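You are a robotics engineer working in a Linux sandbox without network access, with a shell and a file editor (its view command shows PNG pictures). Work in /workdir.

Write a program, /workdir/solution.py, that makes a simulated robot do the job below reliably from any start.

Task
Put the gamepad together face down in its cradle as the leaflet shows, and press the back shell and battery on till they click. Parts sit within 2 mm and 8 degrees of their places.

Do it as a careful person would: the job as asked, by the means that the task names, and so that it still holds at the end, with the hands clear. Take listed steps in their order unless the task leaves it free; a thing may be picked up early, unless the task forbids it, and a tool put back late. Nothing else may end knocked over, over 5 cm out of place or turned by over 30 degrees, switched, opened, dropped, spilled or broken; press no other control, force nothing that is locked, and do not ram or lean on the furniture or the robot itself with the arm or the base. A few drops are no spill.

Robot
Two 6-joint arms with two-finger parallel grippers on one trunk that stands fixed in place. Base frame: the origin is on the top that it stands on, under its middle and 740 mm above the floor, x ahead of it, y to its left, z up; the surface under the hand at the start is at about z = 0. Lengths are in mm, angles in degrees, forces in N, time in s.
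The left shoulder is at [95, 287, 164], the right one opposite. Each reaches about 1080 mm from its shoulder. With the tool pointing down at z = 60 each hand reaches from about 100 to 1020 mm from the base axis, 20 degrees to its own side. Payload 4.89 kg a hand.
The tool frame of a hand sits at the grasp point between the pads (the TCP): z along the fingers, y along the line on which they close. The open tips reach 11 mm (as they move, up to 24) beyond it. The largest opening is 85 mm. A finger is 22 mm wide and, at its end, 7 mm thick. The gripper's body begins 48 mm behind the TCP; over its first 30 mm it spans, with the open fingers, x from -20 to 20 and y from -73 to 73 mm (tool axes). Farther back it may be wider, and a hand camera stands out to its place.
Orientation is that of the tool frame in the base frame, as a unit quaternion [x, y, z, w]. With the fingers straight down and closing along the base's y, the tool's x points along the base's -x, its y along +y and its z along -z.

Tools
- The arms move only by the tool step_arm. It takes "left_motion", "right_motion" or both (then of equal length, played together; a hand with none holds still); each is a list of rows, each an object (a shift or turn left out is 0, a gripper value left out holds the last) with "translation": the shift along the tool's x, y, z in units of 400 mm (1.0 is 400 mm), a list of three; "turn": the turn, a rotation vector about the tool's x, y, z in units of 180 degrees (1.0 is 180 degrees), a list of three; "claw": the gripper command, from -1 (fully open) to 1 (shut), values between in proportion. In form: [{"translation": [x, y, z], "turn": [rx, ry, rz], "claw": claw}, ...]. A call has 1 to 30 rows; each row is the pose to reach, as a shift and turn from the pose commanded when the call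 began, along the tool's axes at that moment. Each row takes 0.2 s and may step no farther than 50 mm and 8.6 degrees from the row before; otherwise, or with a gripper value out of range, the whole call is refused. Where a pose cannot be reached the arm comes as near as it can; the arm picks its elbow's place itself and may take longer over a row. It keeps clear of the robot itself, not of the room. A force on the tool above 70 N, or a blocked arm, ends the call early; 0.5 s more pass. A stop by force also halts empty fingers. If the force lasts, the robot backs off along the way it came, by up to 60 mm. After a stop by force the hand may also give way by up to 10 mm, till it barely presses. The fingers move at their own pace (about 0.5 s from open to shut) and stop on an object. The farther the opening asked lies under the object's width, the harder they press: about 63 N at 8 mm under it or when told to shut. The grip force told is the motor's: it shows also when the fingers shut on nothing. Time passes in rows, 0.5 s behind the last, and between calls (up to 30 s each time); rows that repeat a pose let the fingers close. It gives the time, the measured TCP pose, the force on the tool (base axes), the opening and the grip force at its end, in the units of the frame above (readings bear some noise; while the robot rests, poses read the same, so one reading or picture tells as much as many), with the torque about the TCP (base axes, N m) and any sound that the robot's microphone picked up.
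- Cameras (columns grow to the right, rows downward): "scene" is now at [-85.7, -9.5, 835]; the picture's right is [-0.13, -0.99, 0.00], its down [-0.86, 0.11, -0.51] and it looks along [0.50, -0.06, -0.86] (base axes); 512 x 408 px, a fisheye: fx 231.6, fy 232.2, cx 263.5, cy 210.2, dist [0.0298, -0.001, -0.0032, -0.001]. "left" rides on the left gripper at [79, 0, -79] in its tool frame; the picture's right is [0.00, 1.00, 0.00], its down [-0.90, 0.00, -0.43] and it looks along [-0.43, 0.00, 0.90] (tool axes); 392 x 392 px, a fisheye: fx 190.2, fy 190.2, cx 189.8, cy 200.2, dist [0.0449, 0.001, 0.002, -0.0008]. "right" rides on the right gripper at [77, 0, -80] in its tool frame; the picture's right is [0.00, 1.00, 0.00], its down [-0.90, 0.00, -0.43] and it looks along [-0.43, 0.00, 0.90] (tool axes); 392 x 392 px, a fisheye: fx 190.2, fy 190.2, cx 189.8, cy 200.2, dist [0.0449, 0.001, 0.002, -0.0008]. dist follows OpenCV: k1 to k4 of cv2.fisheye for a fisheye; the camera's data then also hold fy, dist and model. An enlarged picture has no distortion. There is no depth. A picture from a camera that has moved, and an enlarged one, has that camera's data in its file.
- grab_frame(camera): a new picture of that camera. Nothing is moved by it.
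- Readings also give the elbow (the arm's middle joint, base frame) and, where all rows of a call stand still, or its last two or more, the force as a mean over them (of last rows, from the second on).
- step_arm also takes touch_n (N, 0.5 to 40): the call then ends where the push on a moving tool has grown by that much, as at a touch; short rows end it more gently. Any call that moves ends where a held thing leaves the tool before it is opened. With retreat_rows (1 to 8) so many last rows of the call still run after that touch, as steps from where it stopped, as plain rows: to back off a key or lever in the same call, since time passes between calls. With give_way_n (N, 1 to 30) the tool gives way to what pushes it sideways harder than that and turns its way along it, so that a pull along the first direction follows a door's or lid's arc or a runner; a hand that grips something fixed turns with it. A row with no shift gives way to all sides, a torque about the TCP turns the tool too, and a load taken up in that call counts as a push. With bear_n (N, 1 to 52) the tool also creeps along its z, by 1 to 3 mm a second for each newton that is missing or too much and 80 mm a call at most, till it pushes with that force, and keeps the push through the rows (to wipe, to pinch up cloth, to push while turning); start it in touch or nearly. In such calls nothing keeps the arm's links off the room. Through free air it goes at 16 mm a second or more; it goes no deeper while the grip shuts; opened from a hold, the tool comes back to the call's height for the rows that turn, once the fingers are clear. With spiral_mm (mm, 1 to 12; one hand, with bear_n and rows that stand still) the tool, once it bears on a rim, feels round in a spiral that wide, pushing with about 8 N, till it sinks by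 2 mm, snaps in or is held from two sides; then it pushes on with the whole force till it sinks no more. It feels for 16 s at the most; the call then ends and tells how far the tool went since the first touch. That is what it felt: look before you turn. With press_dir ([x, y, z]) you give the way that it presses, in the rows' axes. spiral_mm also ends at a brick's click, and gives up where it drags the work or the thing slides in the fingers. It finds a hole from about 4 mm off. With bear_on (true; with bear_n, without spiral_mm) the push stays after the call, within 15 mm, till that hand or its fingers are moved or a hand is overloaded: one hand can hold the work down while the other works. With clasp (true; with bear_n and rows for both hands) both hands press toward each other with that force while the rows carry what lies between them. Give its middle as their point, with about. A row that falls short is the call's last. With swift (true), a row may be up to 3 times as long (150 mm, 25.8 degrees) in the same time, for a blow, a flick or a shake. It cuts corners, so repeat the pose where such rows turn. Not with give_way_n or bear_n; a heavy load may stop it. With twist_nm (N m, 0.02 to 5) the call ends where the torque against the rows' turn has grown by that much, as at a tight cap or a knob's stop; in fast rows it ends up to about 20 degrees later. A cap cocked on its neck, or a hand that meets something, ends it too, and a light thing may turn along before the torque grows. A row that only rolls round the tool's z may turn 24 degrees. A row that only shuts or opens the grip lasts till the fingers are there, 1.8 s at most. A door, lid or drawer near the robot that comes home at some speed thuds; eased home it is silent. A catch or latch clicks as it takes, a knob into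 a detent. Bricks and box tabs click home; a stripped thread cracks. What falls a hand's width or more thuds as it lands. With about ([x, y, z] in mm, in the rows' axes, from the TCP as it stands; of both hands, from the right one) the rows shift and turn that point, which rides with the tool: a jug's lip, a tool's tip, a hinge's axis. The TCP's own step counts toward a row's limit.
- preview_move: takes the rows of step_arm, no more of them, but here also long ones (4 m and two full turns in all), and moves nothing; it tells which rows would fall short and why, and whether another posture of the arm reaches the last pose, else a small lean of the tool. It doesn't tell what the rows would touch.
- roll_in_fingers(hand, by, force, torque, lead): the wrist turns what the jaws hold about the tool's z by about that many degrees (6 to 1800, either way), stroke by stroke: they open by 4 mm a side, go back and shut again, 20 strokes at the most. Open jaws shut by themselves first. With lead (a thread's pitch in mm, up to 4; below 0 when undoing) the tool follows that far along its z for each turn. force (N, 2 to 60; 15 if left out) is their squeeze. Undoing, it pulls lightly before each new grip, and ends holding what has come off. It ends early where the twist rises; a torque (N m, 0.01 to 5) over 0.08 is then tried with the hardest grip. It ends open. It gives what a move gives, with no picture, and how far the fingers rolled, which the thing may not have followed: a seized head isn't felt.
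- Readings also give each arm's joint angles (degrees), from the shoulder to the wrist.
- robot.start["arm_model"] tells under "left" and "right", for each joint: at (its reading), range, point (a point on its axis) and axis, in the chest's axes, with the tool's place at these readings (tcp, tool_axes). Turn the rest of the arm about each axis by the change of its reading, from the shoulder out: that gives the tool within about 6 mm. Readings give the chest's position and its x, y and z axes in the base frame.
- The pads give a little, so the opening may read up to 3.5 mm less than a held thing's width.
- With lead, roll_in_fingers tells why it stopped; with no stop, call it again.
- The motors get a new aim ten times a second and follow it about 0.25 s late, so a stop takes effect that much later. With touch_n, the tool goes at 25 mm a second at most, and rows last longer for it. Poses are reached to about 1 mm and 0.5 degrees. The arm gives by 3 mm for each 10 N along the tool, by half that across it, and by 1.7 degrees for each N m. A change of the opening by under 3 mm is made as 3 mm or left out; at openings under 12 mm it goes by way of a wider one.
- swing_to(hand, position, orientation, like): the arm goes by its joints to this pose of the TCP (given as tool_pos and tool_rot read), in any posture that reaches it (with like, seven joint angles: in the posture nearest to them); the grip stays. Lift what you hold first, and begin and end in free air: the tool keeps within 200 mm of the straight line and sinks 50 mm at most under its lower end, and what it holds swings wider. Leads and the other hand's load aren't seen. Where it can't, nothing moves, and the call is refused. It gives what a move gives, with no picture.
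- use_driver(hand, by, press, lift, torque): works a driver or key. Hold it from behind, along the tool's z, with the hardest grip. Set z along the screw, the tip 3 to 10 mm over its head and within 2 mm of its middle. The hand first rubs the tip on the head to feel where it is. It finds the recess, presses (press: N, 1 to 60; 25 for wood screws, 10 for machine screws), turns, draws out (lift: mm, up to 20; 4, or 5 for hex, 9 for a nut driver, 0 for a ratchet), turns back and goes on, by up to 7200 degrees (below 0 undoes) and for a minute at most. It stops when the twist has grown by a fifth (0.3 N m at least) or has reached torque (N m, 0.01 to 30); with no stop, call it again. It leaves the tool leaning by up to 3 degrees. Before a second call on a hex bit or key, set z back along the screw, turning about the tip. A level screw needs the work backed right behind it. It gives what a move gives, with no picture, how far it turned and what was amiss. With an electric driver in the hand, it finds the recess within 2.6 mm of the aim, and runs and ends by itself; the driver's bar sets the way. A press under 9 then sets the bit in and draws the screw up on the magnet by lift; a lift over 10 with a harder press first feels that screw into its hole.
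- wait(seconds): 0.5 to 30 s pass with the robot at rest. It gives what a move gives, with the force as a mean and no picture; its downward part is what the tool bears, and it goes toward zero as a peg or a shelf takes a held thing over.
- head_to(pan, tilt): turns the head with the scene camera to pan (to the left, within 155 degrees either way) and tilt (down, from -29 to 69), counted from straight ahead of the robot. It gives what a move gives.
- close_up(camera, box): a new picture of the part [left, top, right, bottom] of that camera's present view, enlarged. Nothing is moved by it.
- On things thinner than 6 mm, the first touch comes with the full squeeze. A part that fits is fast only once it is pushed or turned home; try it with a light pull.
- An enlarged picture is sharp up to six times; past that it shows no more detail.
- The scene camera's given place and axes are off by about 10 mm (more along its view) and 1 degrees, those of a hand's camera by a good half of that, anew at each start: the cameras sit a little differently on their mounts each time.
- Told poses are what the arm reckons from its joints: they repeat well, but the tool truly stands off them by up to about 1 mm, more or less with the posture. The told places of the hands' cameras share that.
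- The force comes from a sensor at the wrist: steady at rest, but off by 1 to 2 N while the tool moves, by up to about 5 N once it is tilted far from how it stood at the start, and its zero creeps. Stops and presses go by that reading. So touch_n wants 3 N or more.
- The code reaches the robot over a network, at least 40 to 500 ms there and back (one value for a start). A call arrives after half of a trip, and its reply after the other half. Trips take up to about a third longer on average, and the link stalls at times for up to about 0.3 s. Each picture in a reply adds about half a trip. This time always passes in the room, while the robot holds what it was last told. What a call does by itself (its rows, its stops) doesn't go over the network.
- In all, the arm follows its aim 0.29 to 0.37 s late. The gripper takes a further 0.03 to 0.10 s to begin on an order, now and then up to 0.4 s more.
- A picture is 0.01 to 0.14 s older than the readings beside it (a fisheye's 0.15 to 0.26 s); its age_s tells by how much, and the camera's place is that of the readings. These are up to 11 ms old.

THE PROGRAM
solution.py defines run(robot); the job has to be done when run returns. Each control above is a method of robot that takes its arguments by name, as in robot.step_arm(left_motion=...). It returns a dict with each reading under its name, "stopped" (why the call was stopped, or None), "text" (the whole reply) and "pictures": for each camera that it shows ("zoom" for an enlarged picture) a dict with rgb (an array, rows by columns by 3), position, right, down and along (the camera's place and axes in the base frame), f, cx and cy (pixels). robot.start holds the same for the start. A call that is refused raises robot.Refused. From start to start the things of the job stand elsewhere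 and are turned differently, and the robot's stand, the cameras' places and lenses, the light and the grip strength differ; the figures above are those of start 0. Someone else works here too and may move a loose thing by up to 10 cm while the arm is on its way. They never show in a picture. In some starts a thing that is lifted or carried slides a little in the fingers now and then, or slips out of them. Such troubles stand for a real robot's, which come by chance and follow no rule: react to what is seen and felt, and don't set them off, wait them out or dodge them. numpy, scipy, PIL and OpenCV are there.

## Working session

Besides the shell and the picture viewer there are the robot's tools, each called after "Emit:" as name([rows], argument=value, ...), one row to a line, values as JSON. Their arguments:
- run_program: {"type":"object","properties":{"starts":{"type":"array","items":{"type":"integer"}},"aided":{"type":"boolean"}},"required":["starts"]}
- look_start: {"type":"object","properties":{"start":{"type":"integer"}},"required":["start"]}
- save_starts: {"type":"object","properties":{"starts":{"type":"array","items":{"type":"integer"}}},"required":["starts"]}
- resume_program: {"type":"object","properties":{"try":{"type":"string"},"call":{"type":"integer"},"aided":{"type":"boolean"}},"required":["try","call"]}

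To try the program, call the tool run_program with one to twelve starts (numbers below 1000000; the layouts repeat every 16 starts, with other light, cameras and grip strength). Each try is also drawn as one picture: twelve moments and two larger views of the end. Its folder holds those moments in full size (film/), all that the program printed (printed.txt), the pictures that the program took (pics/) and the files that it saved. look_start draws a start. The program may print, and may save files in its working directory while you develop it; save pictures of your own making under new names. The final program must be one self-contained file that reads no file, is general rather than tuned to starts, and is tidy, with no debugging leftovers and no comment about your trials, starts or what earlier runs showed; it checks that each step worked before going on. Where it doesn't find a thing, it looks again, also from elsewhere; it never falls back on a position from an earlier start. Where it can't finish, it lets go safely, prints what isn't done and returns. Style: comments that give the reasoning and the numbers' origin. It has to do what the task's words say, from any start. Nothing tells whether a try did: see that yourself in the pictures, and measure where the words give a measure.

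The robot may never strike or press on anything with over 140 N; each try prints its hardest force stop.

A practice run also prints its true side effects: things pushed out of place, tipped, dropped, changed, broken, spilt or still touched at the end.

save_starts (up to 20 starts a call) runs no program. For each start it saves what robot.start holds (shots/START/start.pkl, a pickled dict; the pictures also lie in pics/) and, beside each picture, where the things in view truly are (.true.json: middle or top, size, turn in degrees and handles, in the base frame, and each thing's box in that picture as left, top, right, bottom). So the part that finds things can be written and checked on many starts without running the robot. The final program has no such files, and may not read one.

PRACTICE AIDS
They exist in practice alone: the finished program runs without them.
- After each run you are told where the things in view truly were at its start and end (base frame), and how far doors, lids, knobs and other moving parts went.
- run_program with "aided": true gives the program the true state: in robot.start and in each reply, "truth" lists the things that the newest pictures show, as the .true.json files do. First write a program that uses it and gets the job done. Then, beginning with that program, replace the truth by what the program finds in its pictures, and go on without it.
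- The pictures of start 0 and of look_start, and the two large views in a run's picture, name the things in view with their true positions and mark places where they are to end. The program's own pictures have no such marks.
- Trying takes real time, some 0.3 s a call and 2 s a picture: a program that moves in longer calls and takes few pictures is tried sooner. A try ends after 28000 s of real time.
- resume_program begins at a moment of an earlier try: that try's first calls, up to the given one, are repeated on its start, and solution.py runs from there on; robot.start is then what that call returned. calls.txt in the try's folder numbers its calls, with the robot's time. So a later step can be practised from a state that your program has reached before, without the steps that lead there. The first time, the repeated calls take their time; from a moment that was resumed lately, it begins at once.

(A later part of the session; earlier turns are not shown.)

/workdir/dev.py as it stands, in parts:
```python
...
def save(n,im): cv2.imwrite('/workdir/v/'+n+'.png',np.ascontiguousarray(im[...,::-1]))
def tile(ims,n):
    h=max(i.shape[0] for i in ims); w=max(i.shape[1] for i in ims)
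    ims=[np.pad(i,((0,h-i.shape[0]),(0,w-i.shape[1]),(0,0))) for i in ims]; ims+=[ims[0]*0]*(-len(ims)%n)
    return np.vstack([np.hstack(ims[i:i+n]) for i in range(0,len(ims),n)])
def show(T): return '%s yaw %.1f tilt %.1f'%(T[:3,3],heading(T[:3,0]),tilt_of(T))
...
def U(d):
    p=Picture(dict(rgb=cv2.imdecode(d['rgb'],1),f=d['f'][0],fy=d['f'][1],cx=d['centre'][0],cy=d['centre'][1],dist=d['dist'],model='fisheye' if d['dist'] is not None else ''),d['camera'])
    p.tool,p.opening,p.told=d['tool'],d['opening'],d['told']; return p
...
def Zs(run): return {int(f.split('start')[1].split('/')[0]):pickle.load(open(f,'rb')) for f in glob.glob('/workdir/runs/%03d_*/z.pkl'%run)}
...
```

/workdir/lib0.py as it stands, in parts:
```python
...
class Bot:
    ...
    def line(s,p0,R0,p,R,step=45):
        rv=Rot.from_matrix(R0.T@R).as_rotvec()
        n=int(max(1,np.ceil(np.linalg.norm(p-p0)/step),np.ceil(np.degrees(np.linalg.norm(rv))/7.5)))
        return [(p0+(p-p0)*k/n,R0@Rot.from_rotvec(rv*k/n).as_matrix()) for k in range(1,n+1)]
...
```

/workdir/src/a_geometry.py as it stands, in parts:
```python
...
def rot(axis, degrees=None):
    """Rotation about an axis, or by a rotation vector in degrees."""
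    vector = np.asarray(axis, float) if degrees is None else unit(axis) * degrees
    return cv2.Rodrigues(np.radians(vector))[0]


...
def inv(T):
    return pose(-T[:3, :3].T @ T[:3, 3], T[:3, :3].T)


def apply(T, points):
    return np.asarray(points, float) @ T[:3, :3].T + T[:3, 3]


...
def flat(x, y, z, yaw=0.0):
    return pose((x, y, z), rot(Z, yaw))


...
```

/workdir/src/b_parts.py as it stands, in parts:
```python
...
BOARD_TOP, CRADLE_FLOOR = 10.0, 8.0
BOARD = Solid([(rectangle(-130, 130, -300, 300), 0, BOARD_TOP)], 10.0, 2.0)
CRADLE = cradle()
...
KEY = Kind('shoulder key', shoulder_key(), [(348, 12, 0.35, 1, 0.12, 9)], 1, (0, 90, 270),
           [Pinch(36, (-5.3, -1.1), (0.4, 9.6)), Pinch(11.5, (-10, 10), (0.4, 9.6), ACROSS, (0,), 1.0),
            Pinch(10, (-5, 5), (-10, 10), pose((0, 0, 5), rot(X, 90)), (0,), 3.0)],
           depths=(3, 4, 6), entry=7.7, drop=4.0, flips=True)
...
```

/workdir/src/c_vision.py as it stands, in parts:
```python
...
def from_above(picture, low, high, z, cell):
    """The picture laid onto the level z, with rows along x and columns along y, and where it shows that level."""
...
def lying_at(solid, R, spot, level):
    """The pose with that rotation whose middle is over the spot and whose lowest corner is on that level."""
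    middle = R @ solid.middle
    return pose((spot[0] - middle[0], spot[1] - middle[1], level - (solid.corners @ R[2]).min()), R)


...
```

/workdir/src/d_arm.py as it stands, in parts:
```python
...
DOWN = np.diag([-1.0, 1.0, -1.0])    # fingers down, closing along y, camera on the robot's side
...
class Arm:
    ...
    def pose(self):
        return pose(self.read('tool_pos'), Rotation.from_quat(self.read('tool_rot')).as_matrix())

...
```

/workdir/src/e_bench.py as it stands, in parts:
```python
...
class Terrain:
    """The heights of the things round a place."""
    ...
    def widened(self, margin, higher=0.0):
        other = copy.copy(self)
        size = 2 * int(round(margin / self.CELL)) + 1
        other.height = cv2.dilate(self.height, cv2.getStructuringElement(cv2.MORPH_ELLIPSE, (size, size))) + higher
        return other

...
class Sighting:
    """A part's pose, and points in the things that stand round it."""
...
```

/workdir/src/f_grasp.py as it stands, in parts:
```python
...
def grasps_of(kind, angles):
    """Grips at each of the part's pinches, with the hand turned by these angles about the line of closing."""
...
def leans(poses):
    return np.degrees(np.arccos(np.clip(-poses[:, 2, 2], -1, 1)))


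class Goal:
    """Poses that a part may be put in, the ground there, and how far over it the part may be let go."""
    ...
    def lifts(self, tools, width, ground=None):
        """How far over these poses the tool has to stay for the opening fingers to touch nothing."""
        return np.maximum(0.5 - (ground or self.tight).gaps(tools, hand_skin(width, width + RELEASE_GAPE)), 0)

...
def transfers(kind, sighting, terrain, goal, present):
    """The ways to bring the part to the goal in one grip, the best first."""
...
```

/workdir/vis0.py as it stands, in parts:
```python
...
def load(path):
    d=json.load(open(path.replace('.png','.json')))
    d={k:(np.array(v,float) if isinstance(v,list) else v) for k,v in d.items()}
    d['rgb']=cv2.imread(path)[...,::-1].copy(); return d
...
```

View /workdir/runs/023_start0/film.png

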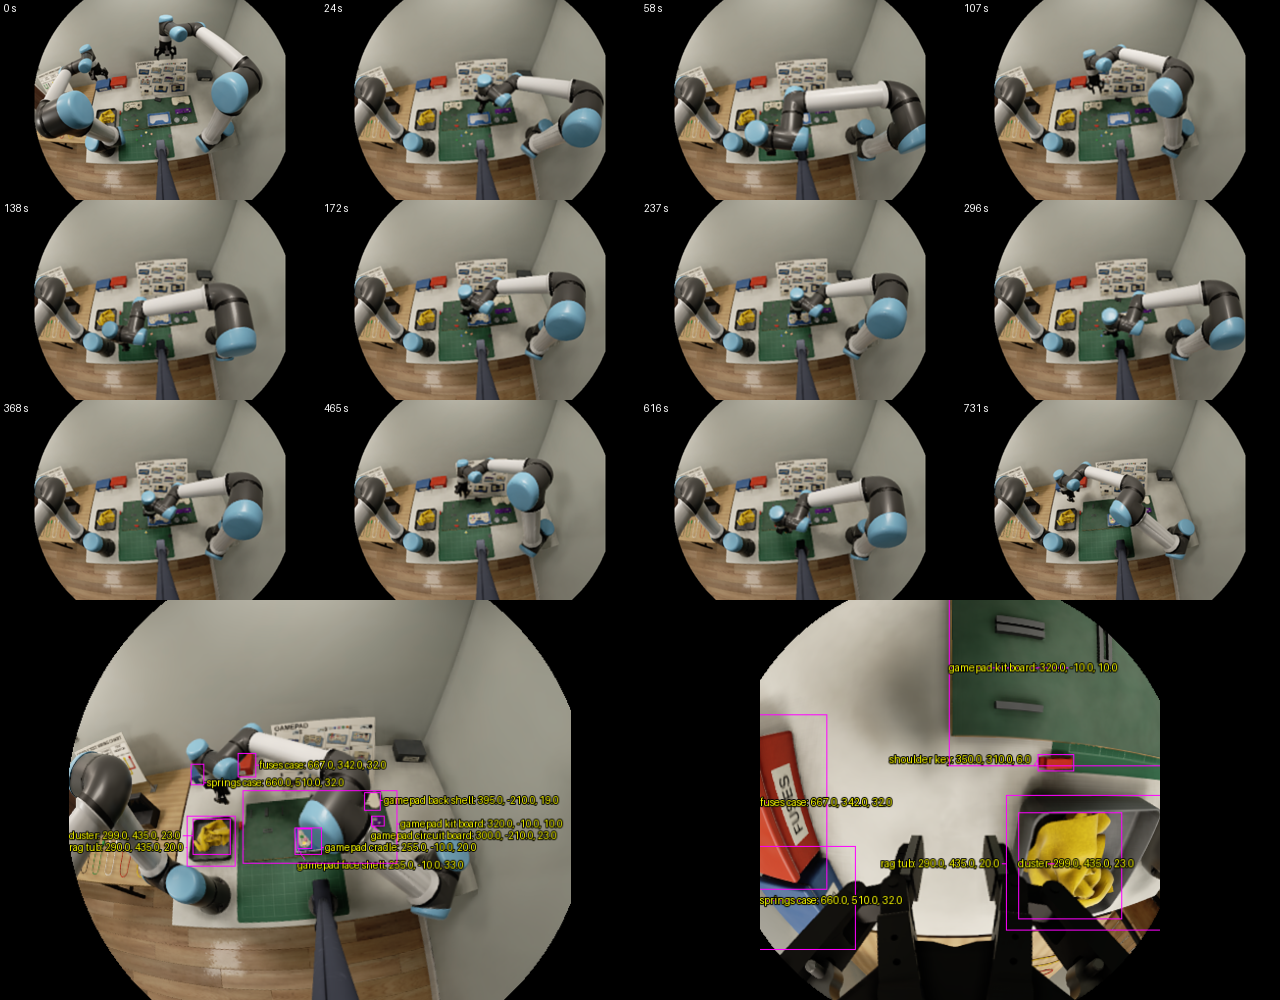

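```bash
cd /workdir; ls runs/023_start0/pics | tail -12; tail -22 runs/023_start0/calls.txt | cut -c1-150; cat > lastpics.py <<'E'
import sys,glob,cv2,numpy as np
d=glob.glob('/workdir/runs/%03d_*%s'%(int(sys.argv[1].split(':')[0]),sys.argv[1].split(':')[1] if ':' in sys.argv[1] else ''))[0]
fs=sorted(glob.glob(d+'/pics/*.png')+glob.glob(d+'/pics/*.jpg'))
idx=[int(a) for a in sys.argv[2:]]
ims=[]
for i in idx:
    f=fs[i] if i<0 else next(f for f in fs if int(f.split('/')[-1].split('_')[0])>=i)
    im=cv2.resize(cv2.imread(f),(392,392))[::-1,::-1].copy(); cv2.putText(im,f.split('/')[-1][:3],(3,14),0,.5,(0,255,255),1); ims.append(im)
n=min(len(ims),4) if len(ims)!=6 else 3; ims+=[ims[0]*0]*(-len(ims)%n)
cv2.imwrite('/workdir/v/l.png',np.vstack([np.hstack(ims[i:i+n]) for i in range(0,len(ims),n)]))
E
python3 lastpics.py 23 -7 -6 -5 -4 -3 -2
```

```text
468_zoom.json
468_zoom.png
473_zoom.json
473_zoom.png
474_zoom.json
474_zoom.png
477_zoom.json
477_zoom.png
480_zoom.json
480_zoom.png
484_zoom.json
484_zoom.png
417 705.4 s step_arm
418 705.5 s preview_move
419 710.4 s step_arm
420 712.4 s step_arm
421 713.3 s swing_to
422 713.4 s close_up
423 713.5 s close_up
424 715.5 s step_arm
425 718.6 s step_arm
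426 719.7 s step_arm
427 721.8 s step_arm
428 721.9 s close_up
429 722.0 s close_up
430 722.2 s preview_move
431 724.9 s step_arm
432 725.0 s close_up
433 725.2 s preview_move
434 727.0 s step_arm
435 727.1 s close_up
436 727.3 s preview_move
437 731.0 s step_arm
438 731.0 s close_up
```

View /workdir/v/l.png

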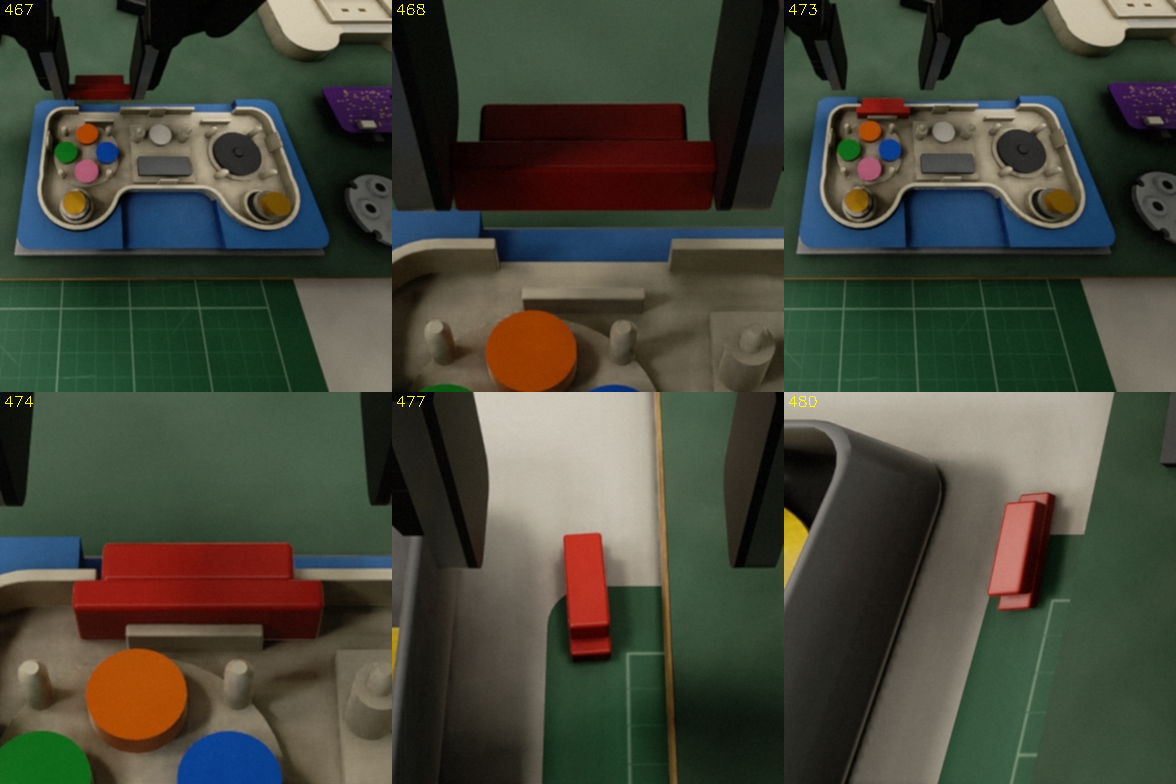

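```bash
cd /workdir; cat > t18.py <<'E'
import json,glob,numpy as np,collections
things=collections.defaultdict(list)
for s in range(16):
    seen={}
    for f in glob.glob('shots/%d/pics/*.true.json'%s):
        d=json.load(open(f))
        for t in (d if isinstance(d,list) else d.get('things',d)):
            seen.setdefault((t['name'],tuple(np.round(t.get('middle',t.get('top')),0))),t)
    ky=[k[1][1] for k in seen if 'face shell' in k[0]]
    kb=[k[1][1] for k in seen if 'circuit' in k[0] ]
    ky=kb[0]+200 if kb else None
    for (n,p),t in seen.items():
        if not any(w in n for w in ('gamepad','key','motor','pad','battery')) and ky is not None:
            things[n].append((s,p[0],p[1]-ky,p[2],t.get('size')))
for n,v in things.items(): print(n,len(v),'x',min(a[1] for a in v),max(a[1] for a in v),'y',min(a[2] for a in v),max(a[2] for a in v),v[0][3:])
E
python3 t18.py
cat > t19.py <<'E'
from dev import *
cr=flat(255,-10,10); board=cr@flat(65,0,-10); things=[(BOARD,board),(CRADLE,cr)]
kind=KEY; T=lying_at(kind.solid,rot(Z,-86)@rot(Y,-90),(350,310),0); print(show(T),apply(T,[5,0,5]))
spot=np.array([300,150,10.]); terrain=Terrain(spot,things)
poses=[lying_at(kind.solid, rot(Z, yaw), spot, BOARD_TOP) @ S for yaw in range(0, 360, 30) for S in kind.symmetries[:1] + kind.symmetries[kind.spins:]]
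goal=Goal(poses,terrain,0.0); goal.tight=goal.roomy=terrain.widened(4.0,1.5)
tr=transfers(kind,Sighting(T,np.zeros((0,3))),Terrain(T[:3,3],things),goal,pose((0,0,0),DOWN))
print(len(tr))
for g in grasps_of(kind,(40,50)):
    if g.width==36:
        tools=goal.poses@g.T; print(g.cost.round(1),leans(tools)[0].round(),goal.lifts(tools[:1],36),apply(inv(g.T),kind.solid.middle).round(1))
E
python3 t19.py | head -40
```

```text
[350.35 305.06   5.75] yaw -86.0 tilt 90.0 [350.   310.05  10.75]
0AttributeError: 'NoneType' object has no attribute 'rint'

The above exception was the direct cause of the following exception:

Traceback (most recent call last):
  File "/workdir/t18.py", line 8, in <module>
    seen.setdefault((t['name'],tuple(np.round(t.get('middle',t.get('top')),0))),t)
                                     ~~~~~~~~^^^^^^^^^^^^^^^^^^^^^^^^^^^^^^^^
TypeError: loop of ufunc does not support argument 0 of type NoneType which has no callable rint method
Traceback (most recent call last):
  File "/workdir/t19.py", line 11, in <module>
    tools=goal.poses@g.T; print(g.cost.round(1),leans(tools)[0].round(),goal.lifts(tools[:1],36),apply(inv(g.T),kind.solid.middle).round(1))
                                ^^^^^^^^^^^^
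AttributeError: 'float' object has no attribute 'round'
```

```bash
cd /workdir; sed -i "s/            seen.setdefault((t\['name'\]/            if t.get('middle',t.get('top')) is not None: seen.setdefault((t['name']/; s/^            if t.get('middle',t.get('top')) is not None/            if t.get('middle',t.get('top')) is not None/" t18.py; python3 t18.py; sed -i 's/g.cost.round(1)/round(g.cost,1)/' t19.py; python3 t19.py | head -24
```

```text
[350.35 305.06   5.75] yaw -86.0 tilt 90.0 [350.   310.05  10.75]
0
3.1 40.0 [2.55] [-2.5  0.  23.4]
3.2 40.0 [4.16] [ 0.   0.  23.4]
3.2 40.0 [0.94] [-5.   0.  23.4]
3.5 40.0 [5.76] [ 2.5  0.  23.4]
3.5 40.0 [0.] [-7.5  0.  23.4]
4.0 40.0 [7.37] [ 5.   0.  23.4]
4.0 40.0 [0.] [-10.    0.   23.4]
2.4 40.0 [3.32] [-2.5  0.  22.4]
2.5 40.0 [4.92] [ 0.   0.  22.4]
2.5 40.0 [1.71] [-5.   0.  22.4]
2.7 40.0 [6.53] [ 2.5  0.  22.4]
2.7 40.0 [0.1] [-7.5  0.  22.4]
3.2 40.0 [8.14] [ 5.   0.  22.4]
3.2 40.0 [0.] [-10.    0.   22.4]
1.6 40.0 [4.85] [-2.5  0.  20.4]
1.7 40.0 [6.45] [ 0.   0.  20.4]
1.7 40.0 [3.24] [-5.   0.  20.4]
1.9 40.0 [8.06] [ 2.5  0.  20.4]
1.9 40.0 [1.63] [-7.5  0.  20.4]
2.4 40.0 [9.67] [ 5.   0.  20.4]
2.4 40.0 [0.03] [-10.    0.   20.4]
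3.1 40.0 [2.55] [ 2.5  0.  23.4]
```

```bash
cd /workdir; python3 - <<'E'
import json,glob,collections,numpy as np
things=collections.defaultdict(list)
for s in range(16):
    seen={}
    for f in glob.glob('shots/%d/pics/*.true.json'%s):
        d=json.load(open(f))
        if s==0 and not seen: print(str(d)[:300])
        for t in (d if isinstance(d,list) else d.get('things')):
            k=next((k for k in t if k.startswith(('middle','top'))),None)
            if k: seen[(t['name'],tuple(np.round(t[k])))]=t
    ky=[k[1][1]+200 for k in seen if 'circuit' in k[0]]+[k[1][1] for k in seen if 'cradle' in k[0]]
    for (n,p),t in seen.items():
        if ky and not any(w in n for w in ('gamepad','key','motor','pad','battery')):
            things[n].append((s,p[0],p[1]-ky[0],p[2],[t[k] for k in t if 'size' in k]))
for n,v in things.items(): print(n,len(v),'x',min(a[1] for a in v),max(a[1] for a in v),'y',min(a[2] for a in v),max(a[2] for a in v),v[0][3:])
E
```

```text
{'time_s': 0.0, 'things': [{'name': 'gamepad face shell', 'centre': [390.0, 195.0, 26.0], 'size': [152.0, 78.0, 20.0], 'yaw': -90.0, 'tilt': 0, 'foot_top_z': [16.0, 36.0], 'box': [183, 206, 220, 228]}, {'name': 'cross key', 'centre': [113.0, -76.0, 6.0], 'size': [29.0, 29.0, 13.0], 'yaw': -121.0, 't
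{'time_s': 0.0, 'things': [{'name': 'gamepad face shell', 'centre': [390.0, 195.0, 26.0], 'size': [152.0, 78.0, 20.0], 'yaw': -90.0, 'tilt': 0, 'foot_top_z': [16.0, 36.0], 'box': [279, 64, 347, 115]}, {'name': 'cross key', 'centre': [113.0, -76.0, 6.0], 'size': [29.0, 29.0, 13.0], 'yaw': -121.0, 'ti
{'time_s': 0.0, 'things': [{'name': 'gamepad face shell', 'centre': [390.0, 195.0, 26.0], 'size': [152.0, 78.0, 20.0], 'yaw': -90.0, 'tilt': 0, 'foot_top_z': [16.0, 36.0], 'box': [27, 56, 117, 121]}, {'name': 'cross key', 'centre': [113.0, -76.0, 6.0], 'size': [29.0, 29.0, 13.0], 'yaw': -121.0, 'tilTraceback (most recent call last):
  File "<stdin>", line 10, in <module>
TypeError: 'numpy.float64' object is not iterable
```

```bash
cd /workdir; python3 - <<'E'
import json,glob,collections,numpy as np
things=collections.defaultdict(list)
for s in range(16):
    seen={}
    for f in glob.glob('shots/%d/pics/*.true.json'%s):
        for t in json.load(open(f))['things']:
            if 'centre' in t: seen[(t['name'],tuple(t['centre']))]=t
    ky=[k[1][1]+200 for k in seen if 'circuit' in k[0]]+[k[1][1] for k in seen if 'cradle' in k[0]]
    for (n,p),t in seen.items():
        if ky and not any(w in n for w in ('gamepad','key','motor','pad','battery')):
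            things[n].append((s,p[0],p[1]-ky[0],p[2],t.get('size'),t.get('foot_top_z')))
for n,v in things.items(): print(n,len(v),'x',min(a[1] for a in v),max(a[1] for a in v),'y',min(a[2] for a in v),max(a[2] for a in v),v[0][3:])
E
```

```text
fuses case 10 x 667.0 667.0 y 352.0 352.0 (32.0, [154.0, 104.0, 64.0], [0.0, 64.0])
hinges case 1 x 657.0 657.0 y -505.0 -505.0 (32.0, [154.0, 104.0, 64.0], [0.0, 64.0])
springs case 7 x 660.0 660.0 y 520.0 520.0 (32.0, [154.0, 104.0, 64.0], [0.0, 64.0])
duster 3 x 299.0 299.0 y 445.0 445.0 (23.0, None, None)
```

```bash
cd /workdir; cat > t20.py <<'E'
from dev import *
z=Zs(9); ims=[]
for s in (0,1,6):
    v=z[s]; ky=v['cradle'][1,3] if 'cradle' in v else 0
    p=U(v['survey'][2])
    im,sh=from_above(p,(150,ky+250),(450,ky+450),40,0.8); im=im.copy()
    for y in range(300,450,20): cv2.line(im,(int((y-250)/.8),0),(int((y-250)/.8),375),(255,255,0) if y%100==0 else (255,0,0),1)
    for x in range(200,450,50): cv2.line(im,(0,int((x-150)/.8)),(20,int((x-150)/.8)),(0,0,255),2)
    ims.append(im)
save('l',tile(ims,3))
E
python3 t20.py
```

```text
(no output)
```

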